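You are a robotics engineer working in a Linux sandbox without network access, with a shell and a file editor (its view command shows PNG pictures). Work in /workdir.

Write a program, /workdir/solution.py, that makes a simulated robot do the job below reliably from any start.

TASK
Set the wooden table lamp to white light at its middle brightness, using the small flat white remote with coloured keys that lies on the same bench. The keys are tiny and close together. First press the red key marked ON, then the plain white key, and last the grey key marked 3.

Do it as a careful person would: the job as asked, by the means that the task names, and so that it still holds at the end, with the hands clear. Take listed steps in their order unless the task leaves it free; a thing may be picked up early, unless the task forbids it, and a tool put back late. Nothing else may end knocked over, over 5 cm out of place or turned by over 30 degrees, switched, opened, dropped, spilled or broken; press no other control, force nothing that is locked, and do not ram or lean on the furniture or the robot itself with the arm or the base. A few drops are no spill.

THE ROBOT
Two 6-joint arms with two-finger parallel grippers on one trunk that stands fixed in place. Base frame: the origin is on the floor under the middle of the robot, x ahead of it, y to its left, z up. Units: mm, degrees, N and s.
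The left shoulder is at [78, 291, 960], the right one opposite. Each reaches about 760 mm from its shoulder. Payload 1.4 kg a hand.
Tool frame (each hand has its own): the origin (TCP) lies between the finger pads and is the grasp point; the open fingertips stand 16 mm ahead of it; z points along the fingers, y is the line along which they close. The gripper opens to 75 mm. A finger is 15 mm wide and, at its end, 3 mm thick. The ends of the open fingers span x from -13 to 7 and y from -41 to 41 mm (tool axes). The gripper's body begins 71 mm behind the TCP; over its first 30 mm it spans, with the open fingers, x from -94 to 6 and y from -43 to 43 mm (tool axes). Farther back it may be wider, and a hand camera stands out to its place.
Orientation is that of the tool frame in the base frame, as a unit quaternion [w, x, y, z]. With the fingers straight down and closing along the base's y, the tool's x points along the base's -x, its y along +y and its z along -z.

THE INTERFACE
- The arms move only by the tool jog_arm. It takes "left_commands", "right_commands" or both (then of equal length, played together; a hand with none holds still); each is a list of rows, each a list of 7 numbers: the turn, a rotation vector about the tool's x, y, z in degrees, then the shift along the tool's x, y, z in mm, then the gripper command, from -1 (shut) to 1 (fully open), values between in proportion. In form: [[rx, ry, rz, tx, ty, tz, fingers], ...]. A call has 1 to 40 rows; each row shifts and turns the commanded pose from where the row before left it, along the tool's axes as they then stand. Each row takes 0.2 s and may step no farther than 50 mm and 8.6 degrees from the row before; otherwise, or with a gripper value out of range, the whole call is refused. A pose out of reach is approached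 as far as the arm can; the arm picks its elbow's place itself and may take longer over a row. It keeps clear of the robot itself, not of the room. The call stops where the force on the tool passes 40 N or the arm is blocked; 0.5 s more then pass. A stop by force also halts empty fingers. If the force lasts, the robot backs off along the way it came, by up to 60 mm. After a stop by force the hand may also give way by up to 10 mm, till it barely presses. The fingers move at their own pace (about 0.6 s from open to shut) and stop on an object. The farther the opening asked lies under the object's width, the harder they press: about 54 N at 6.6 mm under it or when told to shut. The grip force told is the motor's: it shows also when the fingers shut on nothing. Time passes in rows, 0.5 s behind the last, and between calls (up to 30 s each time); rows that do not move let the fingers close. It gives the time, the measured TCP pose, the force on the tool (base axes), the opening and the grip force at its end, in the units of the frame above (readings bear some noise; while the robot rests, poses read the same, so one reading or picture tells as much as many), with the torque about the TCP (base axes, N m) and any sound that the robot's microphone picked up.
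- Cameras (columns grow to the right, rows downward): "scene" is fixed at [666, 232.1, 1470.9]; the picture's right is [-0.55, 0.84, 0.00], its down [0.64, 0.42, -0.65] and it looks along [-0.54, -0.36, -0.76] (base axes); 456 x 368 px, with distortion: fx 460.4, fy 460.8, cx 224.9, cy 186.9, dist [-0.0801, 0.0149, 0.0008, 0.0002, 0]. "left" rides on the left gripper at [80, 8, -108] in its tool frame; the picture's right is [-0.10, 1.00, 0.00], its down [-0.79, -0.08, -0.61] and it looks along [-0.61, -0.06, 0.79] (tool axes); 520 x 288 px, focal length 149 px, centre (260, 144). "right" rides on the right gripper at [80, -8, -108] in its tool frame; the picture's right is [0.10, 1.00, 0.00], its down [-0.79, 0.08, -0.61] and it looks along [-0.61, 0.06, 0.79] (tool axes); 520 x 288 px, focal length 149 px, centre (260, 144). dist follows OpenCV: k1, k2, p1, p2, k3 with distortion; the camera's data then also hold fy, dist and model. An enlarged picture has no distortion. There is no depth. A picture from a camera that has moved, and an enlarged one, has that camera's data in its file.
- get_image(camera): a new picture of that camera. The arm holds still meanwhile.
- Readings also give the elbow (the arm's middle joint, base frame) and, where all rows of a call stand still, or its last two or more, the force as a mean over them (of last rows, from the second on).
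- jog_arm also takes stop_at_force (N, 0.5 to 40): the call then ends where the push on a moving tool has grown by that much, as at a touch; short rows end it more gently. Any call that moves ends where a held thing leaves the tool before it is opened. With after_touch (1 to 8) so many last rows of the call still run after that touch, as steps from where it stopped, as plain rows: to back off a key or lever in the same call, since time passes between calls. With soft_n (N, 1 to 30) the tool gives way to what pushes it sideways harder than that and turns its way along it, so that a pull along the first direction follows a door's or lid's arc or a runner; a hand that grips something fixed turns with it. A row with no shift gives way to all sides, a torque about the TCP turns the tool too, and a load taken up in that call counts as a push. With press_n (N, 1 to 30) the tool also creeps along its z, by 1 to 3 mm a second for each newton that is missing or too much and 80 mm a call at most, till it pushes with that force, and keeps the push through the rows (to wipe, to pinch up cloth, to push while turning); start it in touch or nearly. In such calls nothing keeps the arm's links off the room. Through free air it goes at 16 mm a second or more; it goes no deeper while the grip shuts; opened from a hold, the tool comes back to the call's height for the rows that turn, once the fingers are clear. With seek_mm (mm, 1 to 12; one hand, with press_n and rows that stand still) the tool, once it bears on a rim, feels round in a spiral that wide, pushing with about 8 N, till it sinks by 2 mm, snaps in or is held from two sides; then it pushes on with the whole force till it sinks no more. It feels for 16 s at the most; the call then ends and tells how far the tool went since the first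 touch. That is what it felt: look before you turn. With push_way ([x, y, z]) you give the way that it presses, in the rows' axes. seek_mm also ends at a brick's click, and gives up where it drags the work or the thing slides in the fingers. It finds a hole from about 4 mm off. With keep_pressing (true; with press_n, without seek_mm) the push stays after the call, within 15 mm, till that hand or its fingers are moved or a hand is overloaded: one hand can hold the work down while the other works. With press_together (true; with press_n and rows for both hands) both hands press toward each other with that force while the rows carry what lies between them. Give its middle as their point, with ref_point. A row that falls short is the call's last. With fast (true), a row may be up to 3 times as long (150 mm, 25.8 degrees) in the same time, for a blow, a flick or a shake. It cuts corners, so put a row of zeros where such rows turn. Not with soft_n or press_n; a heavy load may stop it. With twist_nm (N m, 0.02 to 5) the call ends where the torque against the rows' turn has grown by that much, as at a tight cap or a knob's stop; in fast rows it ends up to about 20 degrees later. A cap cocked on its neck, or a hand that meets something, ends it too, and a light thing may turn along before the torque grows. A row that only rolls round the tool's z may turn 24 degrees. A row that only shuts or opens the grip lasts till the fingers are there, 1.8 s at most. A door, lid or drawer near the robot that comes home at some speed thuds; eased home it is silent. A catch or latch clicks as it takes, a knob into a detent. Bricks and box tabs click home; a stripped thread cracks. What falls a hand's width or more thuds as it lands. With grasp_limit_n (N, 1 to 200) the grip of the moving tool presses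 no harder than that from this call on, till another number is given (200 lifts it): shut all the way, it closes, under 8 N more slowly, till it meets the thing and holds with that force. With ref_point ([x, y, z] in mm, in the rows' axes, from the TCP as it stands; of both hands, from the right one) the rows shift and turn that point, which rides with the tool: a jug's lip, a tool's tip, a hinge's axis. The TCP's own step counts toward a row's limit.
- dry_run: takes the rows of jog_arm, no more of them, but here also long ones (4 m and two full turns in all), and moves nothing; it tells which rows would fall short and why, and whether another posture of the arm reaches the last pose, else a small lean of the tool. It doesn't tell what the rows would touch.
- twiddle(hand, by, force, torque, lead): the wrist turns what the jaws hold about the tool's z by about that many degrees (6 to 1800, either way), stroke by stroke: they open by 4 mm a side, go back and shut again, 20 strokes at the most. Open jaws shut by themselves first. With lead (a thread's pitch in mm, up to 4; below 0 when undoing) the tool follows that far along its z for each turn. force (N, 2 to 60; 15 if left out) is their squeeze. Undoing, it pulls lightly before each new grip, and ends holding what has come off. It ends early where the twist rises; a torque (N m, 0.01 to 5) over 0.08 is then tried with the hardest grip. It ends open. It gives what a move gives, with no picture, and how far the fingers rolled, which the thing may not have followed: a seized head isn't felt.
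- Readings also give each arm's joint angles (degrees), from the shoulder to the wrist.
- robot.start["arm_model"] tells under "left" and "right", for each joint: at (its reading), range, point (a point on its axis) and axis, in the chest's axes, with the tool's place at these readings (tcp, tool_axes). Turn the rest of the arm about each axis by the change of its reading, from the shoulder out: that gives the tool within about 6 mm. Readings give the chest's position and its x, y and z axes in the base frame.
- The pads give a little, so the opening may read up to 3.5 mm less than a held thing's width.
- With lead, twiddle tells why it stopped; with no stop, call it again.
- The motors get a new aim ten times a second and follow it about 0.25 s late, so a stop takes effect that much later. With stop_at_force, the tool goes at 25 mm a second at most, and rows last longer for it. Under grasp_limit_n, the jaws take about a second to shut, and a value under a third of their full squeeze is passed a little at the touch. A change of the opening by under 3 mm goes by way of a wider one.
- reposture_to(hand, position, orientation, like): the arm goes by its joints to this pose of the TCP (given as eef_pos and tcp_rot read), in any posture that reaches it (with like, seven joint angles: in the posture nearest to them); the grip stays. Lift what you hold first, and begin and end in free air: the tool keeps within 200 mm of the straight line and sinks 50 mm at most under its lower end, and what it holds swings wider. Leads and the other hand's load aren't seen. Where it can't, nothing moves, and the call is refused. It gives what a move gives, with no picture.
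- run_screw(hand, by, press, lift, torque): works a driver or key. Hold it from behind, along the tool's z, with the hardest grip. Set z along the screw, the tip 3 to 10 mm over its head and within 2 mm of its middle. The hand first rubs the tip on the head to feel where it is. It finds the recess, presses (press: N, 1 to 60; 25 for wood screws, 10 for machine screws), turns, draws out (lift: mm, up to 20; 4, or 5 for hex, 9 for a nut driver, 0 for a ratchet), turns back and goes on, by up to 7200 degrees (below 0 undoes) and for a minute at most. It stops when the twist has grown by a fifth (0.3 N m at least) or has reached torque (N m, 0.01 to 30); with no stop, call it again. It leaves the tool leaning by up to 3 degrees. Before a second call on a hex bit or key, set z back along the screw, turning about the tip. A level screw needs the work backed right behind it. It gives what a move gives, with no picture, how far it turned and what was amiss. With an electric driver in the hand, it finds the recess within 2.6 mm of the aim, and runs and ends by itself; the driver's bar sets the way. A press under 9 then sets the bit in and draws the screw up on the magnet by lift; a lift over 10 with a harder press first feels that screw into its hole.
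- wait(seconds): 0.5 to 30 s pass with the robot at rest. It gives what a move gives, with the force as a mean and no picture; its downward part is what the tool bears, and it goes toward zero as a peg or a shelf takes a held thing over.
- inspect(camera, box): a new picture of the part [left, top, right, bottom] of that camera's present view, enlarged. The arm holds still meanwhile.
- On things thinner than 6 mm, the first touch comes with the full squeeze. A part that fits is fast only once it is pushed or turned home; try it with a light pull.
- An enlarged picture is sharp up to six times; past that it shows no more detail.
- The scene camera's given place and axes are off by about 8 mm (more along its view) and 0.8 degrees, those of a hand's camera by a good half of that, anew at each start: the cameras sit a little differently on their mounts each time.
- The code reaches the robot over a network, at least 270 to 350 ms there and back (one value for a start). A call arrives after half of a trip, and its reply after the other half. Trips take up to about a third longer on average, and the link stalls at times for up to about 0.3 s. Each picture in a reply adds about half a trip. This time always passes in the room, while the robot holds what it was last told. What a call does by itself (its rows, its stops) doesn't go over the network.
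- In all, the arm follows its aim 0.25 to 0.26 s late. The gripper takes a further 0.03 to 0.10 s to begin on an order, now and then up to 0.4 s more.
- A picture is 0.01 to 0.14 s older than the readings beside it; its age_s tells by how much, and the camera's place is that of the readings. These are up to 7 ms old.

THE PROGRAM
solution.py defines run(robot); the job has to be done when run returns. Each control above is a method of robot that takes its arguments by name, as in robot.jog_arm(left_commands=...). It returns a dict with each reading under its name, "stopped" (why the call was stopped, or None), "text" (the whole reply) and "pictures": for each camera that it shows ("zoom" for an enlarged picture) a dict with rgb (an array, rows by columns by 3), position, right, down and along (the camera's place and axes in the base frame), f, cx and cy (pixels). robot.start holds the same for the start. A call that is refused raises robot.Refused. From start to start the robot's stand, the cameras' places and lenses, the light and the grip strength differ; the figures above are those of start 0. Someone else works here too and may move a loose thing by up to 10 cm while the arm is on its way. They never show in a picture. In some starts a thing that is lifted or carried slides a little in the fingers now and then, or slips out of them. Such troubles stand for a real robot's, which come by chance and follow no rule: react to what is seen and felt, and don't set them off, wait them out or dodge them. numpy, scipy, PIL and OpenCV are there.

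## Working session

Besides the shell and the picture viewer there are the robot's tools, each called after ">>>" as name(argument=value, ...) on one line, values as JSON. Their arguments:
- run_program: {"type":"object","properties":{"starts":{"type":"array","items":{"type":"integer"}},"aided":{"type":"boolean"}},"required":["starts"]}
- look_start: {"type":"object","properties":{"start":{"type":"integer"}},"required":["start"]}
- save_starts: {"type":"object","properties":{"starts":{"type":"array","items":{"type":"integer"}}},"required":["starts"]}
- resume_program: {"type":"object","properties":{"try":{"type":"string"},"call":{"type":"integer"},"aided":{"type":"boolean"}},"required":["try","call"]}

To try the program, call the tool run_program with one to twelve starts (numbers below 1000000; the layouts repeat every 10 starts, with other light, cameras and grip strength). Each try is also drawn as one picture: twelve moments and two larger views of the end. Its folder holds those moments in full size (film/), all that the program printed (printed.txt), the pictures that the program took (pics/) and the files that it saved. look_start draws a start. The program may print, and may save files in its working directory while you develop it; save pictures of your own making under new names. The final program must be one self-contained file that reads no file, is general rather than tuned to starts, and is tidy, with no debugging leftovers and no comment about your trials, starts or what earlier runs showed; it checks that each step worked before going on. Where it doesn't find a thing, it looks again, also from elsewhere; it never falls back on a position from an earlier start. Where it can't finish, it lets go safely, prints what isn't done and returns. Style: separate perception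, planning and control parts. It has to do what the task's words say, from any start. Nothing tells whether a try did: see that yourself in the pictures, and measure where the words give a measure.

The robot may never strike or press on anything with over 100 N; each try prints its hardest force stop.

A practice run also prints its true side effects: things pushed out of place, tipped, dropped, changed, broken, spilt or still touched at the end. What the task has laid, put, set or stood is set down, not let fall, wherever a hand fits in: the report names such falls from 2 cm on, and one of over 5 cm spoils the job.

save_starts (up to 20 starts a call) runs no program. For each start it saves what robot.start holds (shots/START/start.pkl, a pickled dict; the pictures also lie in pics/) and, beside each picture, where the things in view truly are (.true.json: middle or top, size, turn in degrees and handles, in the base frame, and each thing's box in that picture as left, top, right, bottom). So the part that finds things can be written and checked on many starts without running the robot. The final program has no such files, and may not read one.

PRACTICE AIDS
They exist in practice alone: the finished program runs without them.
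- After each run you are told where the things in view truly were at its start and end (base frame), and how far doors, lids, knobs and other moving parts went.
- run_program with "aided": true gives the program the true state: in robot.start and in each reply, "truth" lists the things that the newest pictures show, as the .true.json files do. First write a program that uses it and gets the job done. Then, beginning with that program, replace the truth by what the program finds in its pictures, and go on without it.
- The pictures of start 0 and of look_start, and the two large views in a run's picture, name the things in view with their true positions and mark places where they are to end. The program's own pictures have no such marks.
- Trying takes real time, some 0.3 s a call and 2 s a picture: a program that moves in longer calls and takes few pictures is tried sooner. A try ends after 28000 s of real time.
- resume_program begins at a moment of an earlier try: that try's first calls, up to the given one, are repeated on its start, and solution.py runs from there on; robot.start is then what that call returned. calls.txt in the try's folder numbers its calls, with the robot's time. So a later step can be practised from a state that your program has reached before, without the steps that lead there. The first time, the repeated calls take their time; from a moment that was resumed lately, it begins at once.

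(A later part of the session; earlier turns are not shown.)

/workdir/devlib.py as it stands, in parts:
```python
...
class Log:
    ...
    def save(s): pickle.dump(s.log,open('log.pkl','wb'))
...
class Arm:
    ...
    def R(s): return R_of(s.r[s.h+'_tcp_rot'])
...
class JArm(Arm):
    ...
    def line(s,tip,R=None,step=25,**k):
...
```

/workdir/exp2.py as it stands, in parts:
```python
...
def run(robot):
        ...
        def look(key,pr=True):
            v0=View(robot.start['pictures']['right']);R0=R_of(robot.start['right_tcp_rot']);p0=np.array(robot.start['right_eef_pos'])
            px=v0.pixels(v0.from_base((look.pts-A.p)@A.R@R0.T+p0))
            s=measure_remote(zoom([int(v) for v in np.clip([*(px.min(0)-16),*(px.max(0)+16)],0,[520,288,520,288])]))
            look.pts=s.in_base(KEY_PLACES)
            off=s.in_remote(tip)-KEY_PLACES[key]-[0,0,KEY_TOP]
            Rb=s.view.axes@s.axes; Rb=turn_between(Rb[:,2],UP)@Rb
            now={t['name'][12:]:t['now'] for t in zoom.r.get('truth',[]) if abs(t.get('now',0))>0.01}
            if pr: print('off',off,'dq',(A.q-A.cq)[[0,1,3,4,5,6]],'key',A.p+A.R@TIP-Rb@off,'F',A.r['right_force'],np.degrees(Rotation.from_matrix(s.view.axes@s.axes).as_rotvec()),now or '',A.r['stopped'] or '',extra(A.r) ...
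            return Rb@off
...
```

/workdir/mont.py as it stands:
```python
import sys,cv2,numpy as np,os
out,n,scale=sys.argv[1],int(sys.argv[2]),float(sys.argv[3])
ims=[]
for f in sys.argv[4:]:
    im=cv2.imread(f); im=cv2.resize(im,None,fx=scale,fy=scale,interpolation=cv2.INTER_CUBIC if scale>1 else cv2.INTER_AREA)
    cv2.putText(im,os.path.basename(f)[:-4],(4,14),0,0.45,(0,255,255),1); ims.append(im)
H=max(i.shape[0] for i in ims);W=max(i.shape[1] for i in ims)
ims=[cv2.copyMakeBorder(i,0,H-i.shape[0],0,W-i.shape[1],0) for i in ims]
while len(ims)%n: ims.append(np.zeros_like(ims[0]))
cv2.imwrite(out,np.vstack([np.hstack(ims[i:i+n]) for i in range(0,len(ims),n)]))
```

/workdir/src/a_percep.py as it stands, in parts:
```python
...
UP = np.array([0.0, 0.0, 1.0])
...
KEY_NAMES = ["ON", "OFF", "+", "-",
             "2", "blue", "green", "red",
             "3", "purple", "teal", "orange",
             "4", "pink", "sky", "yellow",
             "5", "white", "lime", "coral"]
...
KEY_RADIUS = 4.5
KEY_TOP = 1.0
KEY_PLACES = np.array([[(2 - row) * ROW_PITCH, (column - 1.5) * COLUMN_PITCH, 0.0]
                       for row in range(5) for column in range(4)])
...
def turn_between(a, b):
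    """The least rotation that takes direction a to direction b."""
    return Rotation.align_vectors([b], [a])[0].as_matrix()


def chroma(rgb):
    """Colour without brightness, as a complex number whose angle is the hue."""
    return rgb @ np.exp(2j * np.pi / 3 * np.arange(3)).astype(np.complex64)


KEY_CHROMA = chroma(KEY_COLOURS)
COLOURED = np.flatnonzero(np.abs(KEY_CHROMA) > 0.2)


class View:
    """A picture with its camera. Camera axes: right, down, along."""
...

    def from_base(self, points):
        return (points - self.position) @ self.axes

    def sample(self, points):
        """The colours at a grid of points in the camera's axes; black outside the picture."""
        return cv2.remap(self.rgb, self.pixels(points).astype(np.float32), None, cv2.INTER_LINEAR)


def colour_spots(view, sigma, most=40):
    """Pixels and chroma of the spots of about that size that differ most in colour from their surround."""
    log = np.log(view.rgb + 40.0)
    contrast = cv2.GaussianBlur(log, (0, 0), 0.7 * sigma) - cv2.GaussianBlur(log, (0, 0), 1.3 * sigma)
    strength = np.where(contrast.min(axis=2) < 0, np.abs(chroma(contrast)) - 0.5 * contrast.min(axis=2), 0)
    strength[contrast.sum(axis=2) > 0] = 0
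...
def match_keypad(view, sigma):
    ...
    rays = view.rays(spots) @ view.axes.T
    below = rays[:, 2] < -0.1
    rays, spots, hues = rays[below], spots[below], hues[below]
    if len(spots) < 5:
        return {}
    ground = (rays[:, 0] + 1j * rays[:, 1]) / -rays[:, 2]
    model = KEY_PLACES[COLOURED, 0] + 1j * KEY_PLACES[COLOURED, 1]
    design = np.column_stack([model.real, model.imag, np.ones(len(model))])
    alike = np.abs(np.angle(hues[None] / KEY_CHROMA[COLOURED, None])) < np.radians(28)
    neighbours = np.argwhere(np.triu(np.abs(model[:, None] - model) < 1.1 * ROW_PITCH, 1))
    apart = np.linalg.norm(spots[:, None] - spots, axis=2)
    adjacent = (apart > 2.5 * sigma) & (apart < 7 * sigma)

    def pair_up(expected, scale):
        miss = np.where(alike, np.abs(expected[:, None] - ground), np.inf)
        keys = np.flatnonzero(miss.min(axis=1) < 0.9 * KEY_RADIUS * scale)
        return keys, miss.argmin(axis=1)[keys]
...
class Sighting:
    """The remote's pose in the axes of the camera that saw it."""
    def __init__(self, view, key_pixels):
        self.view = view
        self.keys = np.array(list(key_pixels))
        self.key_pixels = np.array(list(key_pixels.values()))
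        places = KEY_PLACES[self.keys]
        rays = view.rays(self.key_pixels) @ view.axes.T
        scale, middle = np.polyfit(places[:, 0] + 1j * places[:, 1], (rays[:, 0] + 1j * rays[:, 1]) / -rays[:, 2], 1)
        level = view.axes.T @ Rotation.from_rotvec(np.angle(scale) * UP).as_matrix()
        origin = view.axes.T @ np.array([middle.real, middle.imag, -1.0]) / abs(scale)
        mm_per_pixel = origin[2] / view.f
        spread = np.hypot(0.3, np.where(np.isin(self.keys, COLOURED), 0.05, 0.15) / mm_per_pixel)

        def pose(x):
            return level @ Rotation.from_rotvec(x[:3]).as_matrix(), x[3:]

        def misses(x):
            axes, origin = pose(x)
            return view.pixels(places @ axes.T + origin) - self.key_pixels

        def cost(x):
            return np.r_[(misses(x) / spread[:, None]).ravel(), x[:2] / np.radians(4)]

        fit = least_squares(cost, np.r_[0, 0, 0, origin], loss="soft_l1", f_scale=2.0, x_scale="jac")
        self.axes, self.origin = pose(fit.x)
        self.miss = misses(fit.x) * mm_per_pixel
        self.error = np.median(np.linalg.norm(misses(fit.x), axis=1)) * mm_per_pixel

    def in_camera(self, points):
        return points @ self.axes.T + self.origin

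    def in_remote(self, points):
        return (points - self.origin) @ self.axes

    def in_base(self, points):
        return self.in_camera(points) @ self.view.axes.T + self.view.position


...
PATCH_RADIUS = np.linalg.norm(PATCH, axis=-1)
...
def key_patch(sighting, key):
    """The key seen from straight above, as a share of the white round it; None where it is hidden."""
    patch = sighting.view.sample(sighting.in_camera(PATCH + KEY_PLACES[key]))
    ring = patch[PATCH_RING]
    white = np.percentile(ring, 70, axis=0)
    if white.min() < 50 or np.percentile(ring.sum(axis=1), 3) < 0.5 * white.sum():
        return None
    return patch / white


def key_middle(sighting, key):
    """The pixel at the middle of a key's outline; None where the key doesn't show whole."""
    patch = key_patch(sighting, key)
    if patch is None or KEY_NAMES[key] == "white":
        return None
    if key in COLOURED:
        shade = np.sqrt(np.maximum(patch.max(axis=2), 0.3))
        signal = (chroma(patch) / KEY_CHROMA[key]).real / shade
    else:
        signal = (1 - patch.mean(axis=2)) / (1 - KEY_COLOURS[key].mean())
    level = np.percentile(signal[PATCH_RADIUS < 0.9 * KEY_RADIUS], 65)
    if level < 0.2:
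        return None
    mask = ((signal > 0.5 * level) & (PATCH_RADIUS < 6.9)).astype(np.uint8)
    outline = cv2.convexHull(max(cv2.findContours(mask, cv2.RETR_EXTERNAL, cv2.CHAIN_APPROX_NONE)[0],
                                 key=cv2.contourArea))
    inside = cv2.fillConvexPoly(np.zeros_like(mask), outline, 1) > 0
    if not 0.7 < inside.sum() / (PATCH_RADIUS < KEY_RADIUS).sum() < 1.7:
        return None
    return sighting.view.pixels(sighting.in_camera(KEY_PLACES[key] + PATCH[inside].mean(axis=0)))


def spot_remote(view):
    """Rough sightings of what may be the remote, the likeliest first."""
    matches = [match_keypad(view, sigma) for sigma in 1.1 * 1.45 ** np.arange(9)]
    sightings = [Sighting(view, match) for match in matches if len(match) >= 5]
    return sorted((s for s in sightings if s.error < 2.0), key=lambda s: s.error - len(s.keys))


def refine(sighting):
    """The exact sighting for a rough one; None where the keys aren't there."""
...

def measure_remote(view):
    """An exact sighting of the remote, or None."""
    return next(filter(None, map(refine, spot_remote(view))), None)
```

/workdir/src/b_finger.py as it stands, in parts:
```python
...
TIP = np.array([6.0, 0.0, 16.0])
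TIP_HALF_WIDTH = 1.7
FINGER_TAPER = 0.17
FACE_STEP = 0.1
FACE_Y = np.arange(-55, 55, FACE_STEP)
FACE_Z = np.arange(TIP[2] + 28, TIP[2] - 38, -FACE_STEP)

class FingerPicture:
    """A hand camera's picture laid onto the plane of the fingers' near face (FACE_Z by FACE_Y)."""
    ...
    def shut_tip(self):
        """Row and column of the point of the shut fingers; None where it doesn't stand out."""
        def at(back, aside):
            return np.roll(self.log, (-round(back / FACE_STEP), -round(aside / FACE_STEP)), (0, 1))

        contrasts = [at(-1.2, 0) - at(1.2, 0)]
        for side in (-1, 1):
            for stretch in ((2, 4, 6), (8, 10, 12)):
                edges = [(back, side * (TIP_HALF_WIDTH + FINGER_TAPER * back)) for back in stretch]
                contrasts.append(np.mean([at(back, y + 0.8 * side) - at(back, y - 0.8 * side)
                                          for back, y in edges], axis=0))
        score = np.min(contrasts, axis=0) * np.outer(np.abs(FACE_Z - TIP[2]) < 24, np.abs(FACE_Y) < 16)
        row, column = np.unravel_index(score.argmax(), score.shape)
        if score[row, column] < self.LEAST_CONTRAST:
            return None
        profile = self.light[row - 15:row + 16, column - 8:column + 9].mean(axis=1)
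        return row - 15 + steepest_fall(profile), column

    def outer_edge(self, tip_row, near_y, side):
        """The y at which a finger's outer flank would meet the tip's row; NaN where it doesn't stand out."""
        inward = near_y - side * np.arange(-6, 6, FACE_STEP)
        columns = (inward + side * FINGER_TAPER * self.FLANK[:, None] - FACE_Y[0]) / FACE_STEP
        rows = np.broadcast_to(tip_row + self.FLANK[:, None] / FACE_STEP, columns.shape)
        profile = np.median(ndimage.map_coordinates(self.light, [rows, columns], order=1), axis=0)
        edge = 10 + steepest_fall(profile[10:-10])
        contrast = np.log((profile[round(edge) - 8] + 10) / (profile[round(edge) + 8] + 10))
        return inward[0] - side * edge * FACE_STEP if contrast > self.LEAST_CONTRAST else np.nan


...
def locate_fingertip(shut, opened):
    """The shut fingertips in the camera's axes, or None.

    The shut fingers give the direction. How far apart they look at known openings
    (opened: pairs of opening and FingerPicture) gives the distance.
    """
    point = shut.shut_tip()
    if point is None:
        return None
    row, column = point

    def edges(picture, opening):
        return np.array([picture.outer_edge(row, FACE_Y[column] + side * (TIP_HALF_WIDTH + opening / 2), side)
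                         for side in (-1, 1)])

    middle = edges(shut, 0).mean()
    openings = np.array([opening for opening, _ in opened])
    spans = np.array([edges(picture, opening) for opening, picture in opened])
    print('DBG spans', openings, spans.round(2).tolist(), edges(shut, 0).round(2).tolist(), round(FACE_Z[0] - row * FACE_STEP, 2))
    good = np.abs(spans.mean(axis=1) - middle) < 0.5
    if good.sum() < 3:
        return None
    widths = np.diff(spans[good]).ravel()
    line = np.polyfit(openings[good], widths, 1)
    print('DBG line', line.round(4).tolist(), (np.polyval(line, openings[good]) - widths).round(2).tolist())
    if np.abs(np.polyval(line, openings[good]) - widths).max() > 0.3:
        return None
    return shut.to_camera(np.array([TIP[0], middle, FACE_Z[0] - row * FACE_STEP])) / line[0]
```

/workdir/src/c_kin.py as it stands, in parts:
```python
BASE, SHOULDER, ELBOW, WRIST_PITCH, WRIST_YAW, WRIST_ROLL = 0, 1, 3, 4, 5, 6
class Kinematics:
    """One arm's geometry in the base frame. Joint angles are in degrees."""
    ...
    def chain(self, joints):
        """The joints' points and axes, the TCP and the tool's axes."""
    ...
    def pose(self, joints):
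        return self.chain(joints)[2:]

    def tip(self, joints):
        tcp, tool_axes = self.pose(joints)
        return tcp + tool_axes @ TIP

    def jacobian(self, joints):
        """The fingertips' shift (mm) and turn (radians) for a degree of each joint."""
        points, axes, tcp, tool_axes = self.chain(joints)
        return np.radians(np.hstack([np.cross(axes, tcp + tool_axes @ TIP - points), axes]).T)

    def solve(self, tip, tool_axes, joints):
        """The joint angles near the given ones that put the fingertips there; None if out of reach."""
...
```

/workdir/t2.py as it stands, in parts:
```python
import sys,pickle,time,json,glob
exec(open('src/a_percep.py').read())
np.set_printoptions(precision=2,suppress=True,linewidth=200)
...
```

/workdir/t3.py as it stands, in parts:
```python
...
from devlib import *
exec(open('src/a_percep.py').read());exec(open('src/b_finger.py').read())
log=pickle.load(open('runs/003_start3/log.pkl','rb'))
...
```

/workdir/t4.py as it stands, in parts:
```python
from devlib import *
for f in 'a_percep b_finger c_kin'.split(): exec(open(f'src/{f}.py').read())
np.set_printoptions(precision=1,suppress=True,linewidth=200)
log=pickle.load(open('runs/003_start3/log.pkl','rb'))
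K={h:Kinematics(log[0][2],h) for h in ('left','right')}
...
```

```bash
cd /workdir; sed -n '4,/^white/p' runs/007_start4/printed.txt | sed 's/  */ /g' | cut -c1-200; P=runs/007_start4/pics; python3 mont.py mine/a.png 3 1 $P/*scene.png $(ls $P/*zoom.png | tail -1)
```

```text
off [-145. -38.1 39.8] dq [ 0. -0.4 0. 0.3 0. 0.2] key [493.4 58.4 835.3] F [0.5, 1.1, 0.2] [ 3. -1.5 -0.7] 
off [-2.1 2.8 41.4] dq [ 0.3 -1.2 1.5 -1. 0.4 0.6] key [494.6 57.7 835.9] F [-10.4, -8.6, -2.2] [ 2.8 -2.3 -0.7] 
[[-6.3 -1.2 -0. -3.4 -3.4 2.1 -0.1]
 [ 7.6 -0.9 0. -2.7 -2.7 -2.5 0.9]
 [ 0. -9.5 0. -5.8 -1.4 -0.2 0.2]]
0 [-0.1 0.9 1.1 2.6 2.2 2.7 2.7 3.8 4.2 3.8 3.6 3.5 3.5 1.7 1.4 0.9 1. -1. -1. -2. -2. -3. -4.2 -4. -4. -3.9 -1.8 -2.1]
5 [ 0.4 1.1 1. 2.3 5.3 4.9 5.1 6.4 7.7 7.2 6.2 6.1 5. 5. 4.3 2.6 0.2 -0.5 -0.2 -1.3 -4.2 -4.5 -4. -4. -3.8 -2.6 -2.4 -1.7]
4 [ 0.5 0.3 1.5 3. 2.6 2.7 6.2 6.1 6.1 6. 4.5 1.3 2. 2.2 2.7 1.1 0.5 0.4 -2.8 -5. -4.2 -4.8 -7.2 -6.9 -4.6 -5.3 -1.5 -0.8]
3 [-0.4 -0. 2.1 3.5 3.9 4.6 4.4 9.3 9.2 9.3 6.7 4.7 4.5 4.7 3.5 3.4 2.6 0.4 0.3 -1.9 -1.6 -4. -3.8 -3.9 -4.4 -3.5 -0.8 0.2]
1 [ 0.2 0.1 0.9 0.7 0.8 1.9 2.1 1.4 1.8 1.8 1.8 1.6 1.7 1.9 2.2 1.5 2. 1.9 2. 2.4 -1.1 -1.4 -0.7 0.5 -2.5 -2.5 1.4 1.4]
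ON
off [-1.7 -0.8 32.4] dq [ 0. -0. 0.7 -0.4 -0. 0.1] key [494.8 59. 837.1] F [4.6, 4.2, -0.1] [ 2.7 -2.3 -0.6] 
off [ 6.5 5.6 47.7] dq [-0. -1.7 1.6 -1.4 -0. 0.1] key [494.6 58.5 836.9] F [-6.9, -5.8, -1.3] [ 2.7 -2.3 -0.6] 
off [-2.6 -1.4 1. ] dq [ 0. 0.4 1. -0.4 0. 0.2] key [495.1 58.4 837.5] F [7.5, 5.4, 0.0] [ 2.8 -2.2 -0.7] 
off [-2.6 -1.5 1.1] dq [ 0. 0.2 1.1 -0.4 0. 0.2] key [495. 58.2 837. ] F [0.5, 0.4, -1.3] [ 2.8 -2.2 -0.7] 
off [-2.1 -1.1 4.1] dq [-0.1 0. 0.6 -0. 0. 0.2] key [495.3 57.9 836.3] F [-6.8, -6.5, -1.4] [ 2.8 -2.1 -0.7] 
off [-1.9 -1.1 4.1] dq [ 0. -0.2 0.6 -0. 0. 0.2] key [494.8 58.4 836.4] F [-1.7, -1.0, -1.3] [ 2.8 -2.1 -0.6] 
off [-1.5 -0.8 3.4] dq [ 0. -0.4 0.8 -0.3 0. 0.2] key [495. 58.7 836.5] F [-1.7, -0.3, 0.7] [ 2.8 -2.1 -0.7] 
off [-1.4 -0.7 3.4] dq [ 0. -0.6 0.7 -0.4 0. 0.2] key [495.2 58.6 836.4] F [0.8, 1.0, 0.3] [ 2.8 -2.2 -0.7] 
off [-2.2 -1.4 1.7] dq [ 0. -0.7 1.1 -0.5 -0.1 0.2] key [495.1 58.4 836. ] F [-4.5, -2.6, -0.5] [ 2.7 -2.1 -0.7] 
off [-2.1 -1.4 1.7] dq [-0.1 -0.9 1.1 -0.5 -0.1 0.2] key [495.4 58.2 836.1] F [1.4, 2.2, 1.4] [ 2.8 -2.1 -0.7] 
off [-2.1 -1.5 1. ] dq [ 0.1 -1.1 1.1 -0.5 0. 0.2] key [494.4 58.9 836.2] F [-0.5, -0.2, 0.8] [ 2.7 -2.1 -0.7] 
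off [-2. -1.5 0.5] dq [ 0.1 -1.3 1.1 -0.7 0. 0.2] key [494.3 59.5 835.8] F [-9.6, -7.4, -1.1] [ 2.7 -2.1 -0.6] 
off [-1.8 -1.5 0.4] dq [ 0. -1.4 0.9 -0.5 0. 0.2] key [494.6 59.1 835.9] F [1.9, 2.0, 1.7] [ 2.8 -2. -0.5] {'on key': 0.1} 
off [-1.6 -1.9 -0.2] dq [ 0. -1.5 1. -0.7 0. 0.2] key [494.7 59.3 835.8] F [1.1, 1.2, 2.5] [ 2.7 -2.1 -0.2] {'on key': 0.6} 
off [-1.6 -1.9 -0.4] dq [ 0.1 -1.4 0.4 -0.2 0. 0.2] key [494.3 59.6 835.5] F [-4.4, -4.3, 2.7] [ 2.7 -2.1 -0.1] {'on key': 0.7} 
off [-1.6 -1.9 -0.4] dq [ 0. -1.6 0.4 -0.2 0. 0.2] key [494.5 59.5 835.5] F [-2.7, -1.1, 2.3] [ 2.7 -2.1 -0.2] {'on key': 0.7} 
off [-1.6 -1.9 -1. ] dq [ 0. -1.8 0.5 -0.3 0. 0.2] key [494.5 59.4 835.5] F [-2.6, -1.0, 2.8] [ 2.7 -2.1 -0.1] {'on key': 1.2} 
off [-1.6 -1.9 -1.1] dq [ 0. -1.9 0.5 -0.4 0. 0.2] key [494.7 59.6 835.5] F [4.1, 3.4, 6.4] [ 2.7 -2.1 -0.1] {'on key': 1.2} 
off [ 0.4 -0.5 18.8] dq [ 0. 0.6 0.8 -0.1 0. 0.2] key [495. 59.6 837.2] F [-5.7, -3.6, -1.9] [ 2.7 -2.3 -0. ] 
white
```

View /workdir/mine/a.png

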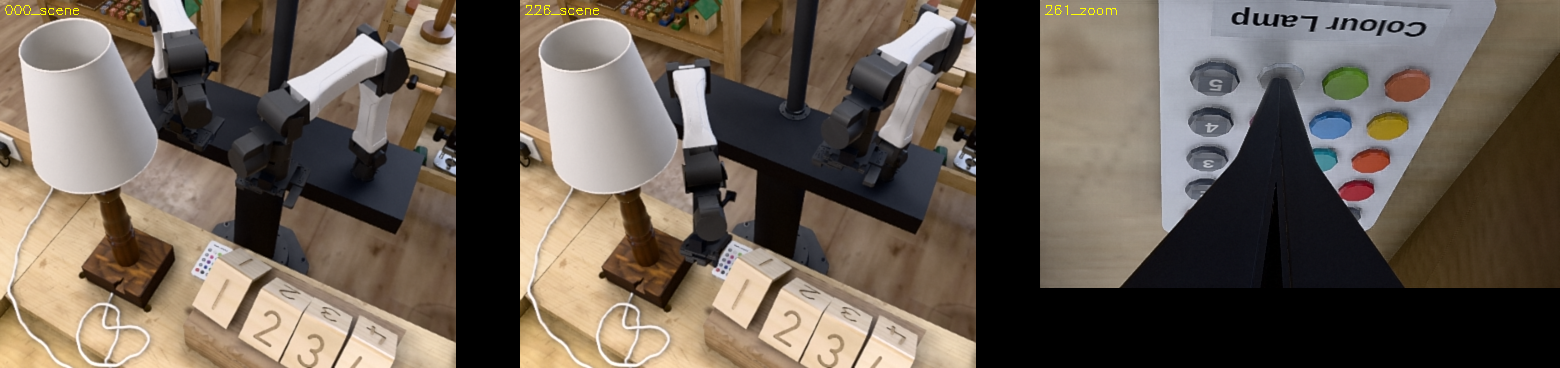

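```bash
cd /workdir; cat > t5.py <<'EOF'
import sys
from devlib import *
for f in 'a_percep b_finger c_kin'.split(): exec(open(f'src/{f}.py').read())
np.set_printoptions(precision=1,suppress=True,linewidth=200)
log=pickle.load(open(sys.argv[1]+'/log.pkl','rb'))
K=Kinematics(log[0][2],'right'); cq=K.home.copy(); p,R=K.pose(cq); D=[]
for i,(n,k,r) in enumerate(log):
    if 'heard' in r['text']: print(i,n,repr(r.get('heard')))
    if n=='jog_arm' and 'right_commands' in k:
        for row in k['right_commands']:
            p=p+R@row[3:6];R=R@Rot.from_rotvec(row[:3],degrees=True).as_matrix()
        cq=K.solve(p+R@TIP,R,cq); q=np.array(r['right_joint angles'])
        pts,ax,tcp,_=K.chain(q)
        tau=np.cross(ax,tcp-pts)@r['right_force']/1000+ax@r['right_wrist_torque']
        D.append([cq,q,-tau])
D=np.array(D)[int(sys.argv[2]):]
W=1500;H=150;im=np.full((H*6,W,3),255,np.uint8);x=np.linspace(5,W-5,len(D))
for a,j in enumerate((0,1,3,4,5,6)):
    cv2.line(im,(0,H*a+H//2),(W,H*a+H//2),(200,200,200));cv2.line(im,(0,H*a),(W,H*a),(0,0,0))
    sc=(70,33,33,45,45,70)[a]; kp=(80,80,80,10,10,10)[a]*np.pi/180
    for y,c in ((D[:,0,j]-D[:,1,j],(0,0,255)),(D[:,2,j]/kp,(255,0,0)),(np.clip(np.diff(D[:,1,j],prepend=D[0,1,j]),-1,1),(0,160,0))):
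        cv2.polylines(im,[np.c_[x,H*a+H/2-y*sc].astype(np.int32)],False,c,1,cv2.LINE_AA)
    cv2.putText(im,f'j{j} {sc}px/deg',(5,H*a+14),0,.45,(0,0,0))
cv2.imwrite('mine/a.png',im)
EOF
python3 t5.py runs/007_start4 7
```

```text
221 jog_arm 'click'
```

View /workdir/mine/a.png

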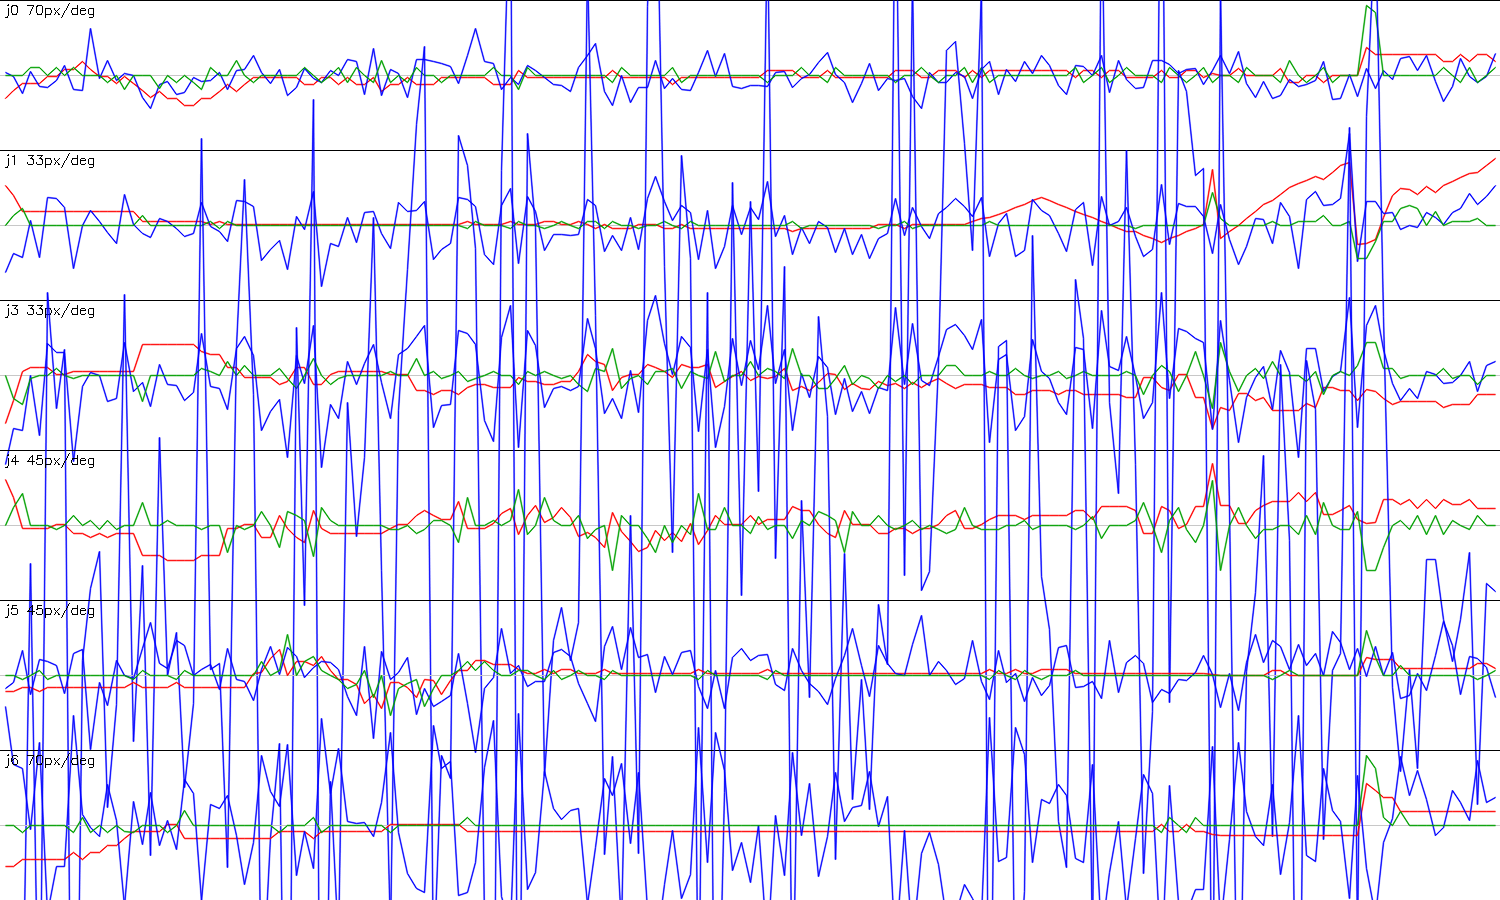

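```bash
cd /workdir; python3 - <<'EOF'
s=open('src/b_finger.py').read()
i=s.index("    middle = edges(shut, 0).mean()")
s=s[:i]+'''    middle = edges(shut, 0).mean()
    scales = np.ravel([(opening / 2 + FINGER_THICKNESS) / np.abs(edges(picture, opening) - middle)
                       for opening, picture in opened])
    print('DBG scales', scales.round(4).tolist(), round(middle, 2), round(FACE_Z[0] - row * FACE_STEP, 2))
    agreeing = max((scales[np.abs(scales - scale) < 0.008] for scale in scales), key=len)
    if len(agreeing) < 3:
        return None
    return agreeing.mean() * shut.to_camera(np.array([TIP[0], middle, FACE_Z[0] - row * FACE_STEP]))
'''
s=s.replace("FINGER_TAPER = 0.17","FINGER_THICKNESS = 2.85\nFINGER_TAPER = 0.17")
s=s.replace("np.arange(-6, 6, FACE_STEP)","np.arange(-reach, reach, FACE_STEP)").replace("def outer_edge(self, tip_row, near_y, side):","def outer_edge(self, tip_row, near_y, reach, side):")
s=s.replace('''        return np.array([picture.outer_edge(row, FACE_Y[column] + side * (TIP_HALF_WIDTH + opening / 2), side)
                         for side in (-1, 1)])''','''        half = opening / 2 + (FINGER_THICKNESS if opening else TIP_HALF_WIDTH)
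        return np.array([picture.outer_edge(row, FACE_Y[column] + side * half, 2 + 0.2 * half, side)
                         for side in (-1, 1)])''')
s=s.replace("FACE_Y = np.arange(-55, 55, FACE_STEP)","FACE_Y = np.arange(-60, 60, FACE_STEP)").replace("TIP[2] + 28, TIP[2] - 38","TIP[2] + 36, TIP[2] - 44").replace("np.abs(FACE_Z - TIP[2]) < 24, np.abs(FACE_Y) < 16","np.abs(FACE_Z - TIP[2]) < 30, np.abs(FACE_Y) < 18")
open('src/b_finger.py','w').write(s)
s=open('src/a_percep.py').read()
s=s.replace('''    if white.min() < 50 or np.percentile(ring.sum(axis=1), 3) < 0.5 * white.sum():''','''    if white.min() < 40 or np.percentile(ring.sum(axis=1), 5) < 0.42 * white.sum():''')
s=s.replace('''def measure_remote(view):
    """An exact sighting of the remote, or None."""
    return next(filter(None, map(refine, spot_remote(view))), None)
''','''def measure_remote(view, expected=None):
    """An exact sighting of the remote, or None. expected: where its keys last were, in the base frame."""
    if expected is not None:
        pixels = view.pixels(view.from_base(expected))
        sighting = refine(Sighting(view, dict(enumerate(pixels))))
        if sighting:
            return sighting
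    return next(filter(None, map(refine, spot_remote(view))), None)
''')
s=s.replace('''    if not 0.7 < inside.sum() / (PATCH_RADIUS < KEY_RADIUS).sum() < 1.7:
        return None
''','''    if not 0.7 < inside.sum() / (PATCH_RADIUS < KEY_RADIUS).sum() < 1.7:
        return None
    hue = chroma(patch[inside].mean(axis=0))
    if (abs(np.angle(hue / KEY_CHROMA[key])) > HUE_TOLERANCE) if key in COLOURED else (abs(hue) > 0.15):
        return None
''').replace("< np.radians(28)","< HUE_TOLERANCE").replace("COLOURED = np.flatnonzero(np.abs(KEY_CHROMA) > 0.2)\n","COLOURED = np.flatnonzero(np.abs(KEY_CHROMA) > 0.2)\nHUE_TOLERANCE = np.radians(25)\n")
s=s.replace('''    def from_base(self, points):
        return (points - self.position) @ self.axes
''','''    def from_base(self, points):
        return (points - self.position) @ self.axes

    def to_base(self, points):
        return points @ self.axes.T + self.position

    def box_round(self, points, margin):
        """The part of the picture that holds these points (camera's axes) and a margin in pixels."""
        pixels = self.pixels(points)
        low = np.clip(pixels.min(axis=0) - margin, 0, self.size - 48)
        high = np.clip(pixels.max(axis=0) + margin, low + 48, self.size)
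        return [int(value) for value in (*low, *high)]
''').replace("return self.in_camera(points) @ self.view.axes.T + self.view.position","return self.view.to_base(self.in_camera(points))")
s=s.replace('''    def in_camera(self, points):''','''        # The remote lies level, so any tilt that it seems to have is the error of the camera's read pose.
        self.levelling = turn_between(view.axes @ self.axes[:, 2], UP)
        self.level_axes = self.levelling @ view.axes @ self.axes

    def in_camera(self, points):''').replace("* mm_per_pixel\n\n        # The remote","* mm_per_pixel\n        # The remote")
open('src/a_percep.py','w').write(s)
EOF
cat > src/e_control.py <<'EOF'


class Setback(Exception):
    """A step didn't work; the job may be taken up again from a fresh look."""


class Arm:
    """Moves one arm by its joints and takes pictures with its hand's camera."""

    def __init__(self, robot, side):
        self.robot, self.side = robot, side
        self.kinematics = Kinematics(robot.start, side)
        self.aim = self.kinematics.home.copy()
        self.grip = 1.0
        self.clicks = 0
        self.note(robot.start)
        self.mount = View(robot.start["pictures"][side])  # the camera with its pose in the tool frame
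        self.mount.position = (self.mount.position - self.tcp) @ self.tool_axes
        self.mount.axes = self.tool_axes.T @ self.mount.axes

    def note(self, reply):
        self.joints = np.array(reply[f"{self.side}_joint angles"])
        self.tcp = np.array(reply[f"{self.side}_eef_pos"])
        self.tool_axes = Rotation.from_quat(np.roll(reply[f"{self.side}_tcp_rot"], -1)).as_matrix()
        self.tip = self.tcp + self.tool_axes @ TIP
        self.opening = reply[f"{self.side}_width"]
        self.clicks += str(reply.get("heard")).count("click")

    def play(self, path):
        """Commands a list of joint angles, one row each."""
        for first in range(0, len(path), 40):
            part = path[first:first + 40]
            poses = [self.kinematics.pose(joints) for joints in [self.aim, *part]]
            rows = [np.r_[Rotation.from_matrix(axes.T @ next_axes).as_rotvec(degrees=True),
                          (next_tcp - tcp) @ axes, self.grip].tolist()
                    for (tcp, axes), (next_tcp, next_axes) in zip(poses, poses[1:])]
            reply = self.robot.jog_arm(**{f"{self.side}_commands": rows})
            self.note(reply)
            self.aim = part[-1]
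            if reply["stopped"] or "out of reach" in reply["text"]:
                self.aim = self.joints.copy()
                raise Setback(f"the {self.side} arm stopped short ({reply['stopped'] or 'out of reach'})")

    def turn_joints(self, goal, pace):
        rows = max(1, int(np.ceil(np.abs(goal - self.aim).max() / pace)))
        self.play(list(np.linspace(self.aim, goal, rows + 1)[1:]))

    def move(self, tip, tool_axes, pace=20.0):
        path = self.kinematics.line(self.aim, tip, tool_axes, pace)
        if path is None:
            raise Setback(f"the {self.side} arm can't reach {tip.round()}")
        self.play(path)

    def set_grip(self, grip):
        self.grip = grip
        self.play([self.aim] * 4)

    def enlarge(self, box):
        return View(self.robot.inspect(camera=self.side, box=box)["pictures"]["zoom"])

    def look(self):
        return View(self.robot.get_image(camera=self.side)["pictures"][self.side])

    def look_at(self, points, margin):
        return self.enlarge(self.mount.box_round(self.mount.from_base((points - self.tcp) @ self.tool_axes), margin))

    def look_at_fingers(self):
        corners = TIP + np.array([[0, side * (self.opening / 2 + 4), z] for side in (-1, 1) for z in (0, -14)])
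        view = self.enlarge(self.mount.box_round(self.mount.from_base(corners), 20))
        return FingerPicture(view, self.tcp, self.tool_axes)


class Presser:
    """Presses the remote's keys with one arm, steering by that hand's camera."""

    def __init__(self, arm, keys_seen):
        self.arm = arm
        self.keys_seen = keys_seen
        self.fingertip = None

    def sight(self, view=None):
        sighting = (measure_remote(view or self.arm.look_at(self.keys_seen, 14), self.keys_seen)
                    or measure_remote(self.arm.look_at(self.keys_seen, 45)))
        if sighting is None:
            raise Setback("the remote is out of sight")
        self.keys_seen = sighting.in_base(KEY_PLACES)
        self.sighting = sighting
        return sighting

    def offset(self, key, view=None):
        """From the top of the key to the fingertips, in base axes."""
        sighting = self.sight(view)
        offset = sighting.level_axes @ (sighting.in_remote(self.fingertip) - KEY_PLACES[key] - KEY_TOP * UP)
        DBG(self, key, offset)
        return offset

    def hover(self, key, tool_axes):
        above = self.arm.tip - self.offset(key) + HOVER * UP
        self.arm.move(above, self.sighting.levelling.T @ tool_axes, pace=10.0)

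    def settle(self, key):
        arm = self.arm
        for _ in range(60):
            offset = self.offset(key)
            height = offset[2]
            rates = arm.kinematics.jacobian(arm.joints)[:3]
            sink = -rates[2, SHOULDER]
            landing = np.c_[np.eye(2), rates[:2, SHOULDER] / sink]
            miss = landing @ offset
            wide = np.linalg.norm(miss)
            if height < 3.0 and wide < 1.7:
                return height
            goal = arm.aim.copy()
            if wide > 0.8:
                goal[[BASE, WRIST_PITCH]] -= 0.7 * np.linalg.solve(landing @ rates[:, [BASE, WRIST_PITCH]], miss)
            if height < 0.8 * wide:
                goal[SHOULDER] = min(goal[SHOULDER], arm.joints[SHOULDER] - 0.5) - 6.0 / sink
            elif wide < 1.7 + 0.1 * height and height >= 3.0:
                goal[SHOULDER] = max(goal[SHOULDER], arm.joints[SHOULDER] + 0.3) + min(0.35 * height, 12.0) / sink
            arm.turn_joints(goal, 0.5)
        raise Setback("the fingertips didn't settle over the key")

    def push(self, key, height):
        arm = self.arm
        sink = -arm.kinematics.jacobian(arm.joints)[2, SHOULDER]
        clicks = arm.clicks
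        goal = arm.aim.copy()
        goal[SHOULDER] = arm.joints[SHOULDER] + height / sink + 3.0
        arm.turn_joints(goal, 0.35)
        view = arm.look_at(self.keys_seen, 14)
        print('PUSH', KEY_NAMES[key], 'clicks', clicks, arm.clicks, end=' ')
        self.offset(key, view)
        goal = arm.aim.copy()
        goal[SHOULDER] = arm.joints[SHOULDER] - 0.7 - HOVER / sink
        arm.turn_joints(goal, 1.5)
EOF
cat >> src/c_kin.py <<'EOF'

    def line(self, joints, tip, tool_axes, pace):
        """Joint angles, a row apart, that take the fingertips straight there; None if out of reach."""
        start, start_axes = self.tip(joints), self.pose(joints)[1]
        turn = Rotation.from_matrix(tool_axes @ start_axes.T).as_rotvec()
        rows = 1 + int(max(np.linalg.norm(tip - start) / pace, np.linalg.norm(turn) / np.radians(4)))
        path = []
        for share in np.linspace(0, 1, rows + 1)[1:]:
            joints = self.solve(start + share * (tip - start),
                                Rotation.from_rotvec(share * turn).as_matrix() @ start_axes, joints)
            if joints is None:
                return None
            path.append(joints)
        return path


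HOVER = 50.0


def leaning(back, right=0.0, turn=0.0):
    """Tool axes with the fingers down, the hand leaning back and to the right, then turned about the vertical."""
    return Rotation.from_euler("ZYX", [turn, -back, right], degrees=True).as_matrix() @ np.diag([-1.0, 1.0, -1.0])
EOF
cat > exp3.py <<'EOF'

import sys; sys.path.insert(0,'/workdir')
from devlib import Log
np.set_printoptions(precision=1,suppress=True,linewidth=200)
def DBG(P,key,off):
    a=P.arm;s=P.sighting;r=a.robot.log[-1][2]
    now={t['name'][12:]:t['now'] for t in r.get('truth',[]) if abs(t.get('now',0))>0.01}
    print(len(a.robot.log)-1,KEY_NAMES[key],'off',off,'dq',(a.joints-a.aim)[[0,1,3,4,5,6]],'key',a.tip-off,len(s.keys),round(s.error,2),np.degrees(Rotation.from_matrix(s.view.axes@s.axes).as_rotvec()),a.clicks,now or '')
def run(robot):
    robot=Log(robot)
    try:
        L,A=Arm(robot,'left'),Arm(robot,'right')
        s=measure_remote(View(robot.start['pictures']['scene'])); P=s.in_base(np.zeros(3))
        L.move(np.array([250,260,1020.]),leaning(15))
        A.grip=-1.0
        pr=Presser(A,s.in_base(KEY_PLACES))
        for d in ([0,-40,0],[0,0,-35],[0,40,0],[0,0,0]):
            A.move(P+[-120,0,190]+d,leaning(38))
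            A.look();A.enlarge([130,0,390,144])
            try: pr.sight()
            except Setback: print('lost')
        R=leaning(25,12)
        A.move(P+[-130,-25,65],R)
        op=[]
        for g in (0.85,0.5,0.15,-1.0):
            A.set_grip(g); op.append((A.opening,A.look_at_fingers()))
        pr.fingertip=locate_fingertip(op[-1][1],op[:-1]); print('tip',pr.fingertip)
        for name in ('ON','white','3'):
            key=KEY_NAMES.index(name)
            pr.hover(key,R); pr.push(key,pr.settle(key))
        A.move(P+[-130,-25,150],R)
        robot.get_image(camera='scene')
        print('clicks',A.clicks)
    finally: robot.save(); print('.'*10+' '*3000)
EOF
cat src/[abce]_*.py exp3.py > solution.py
```

```text
(no output)
```

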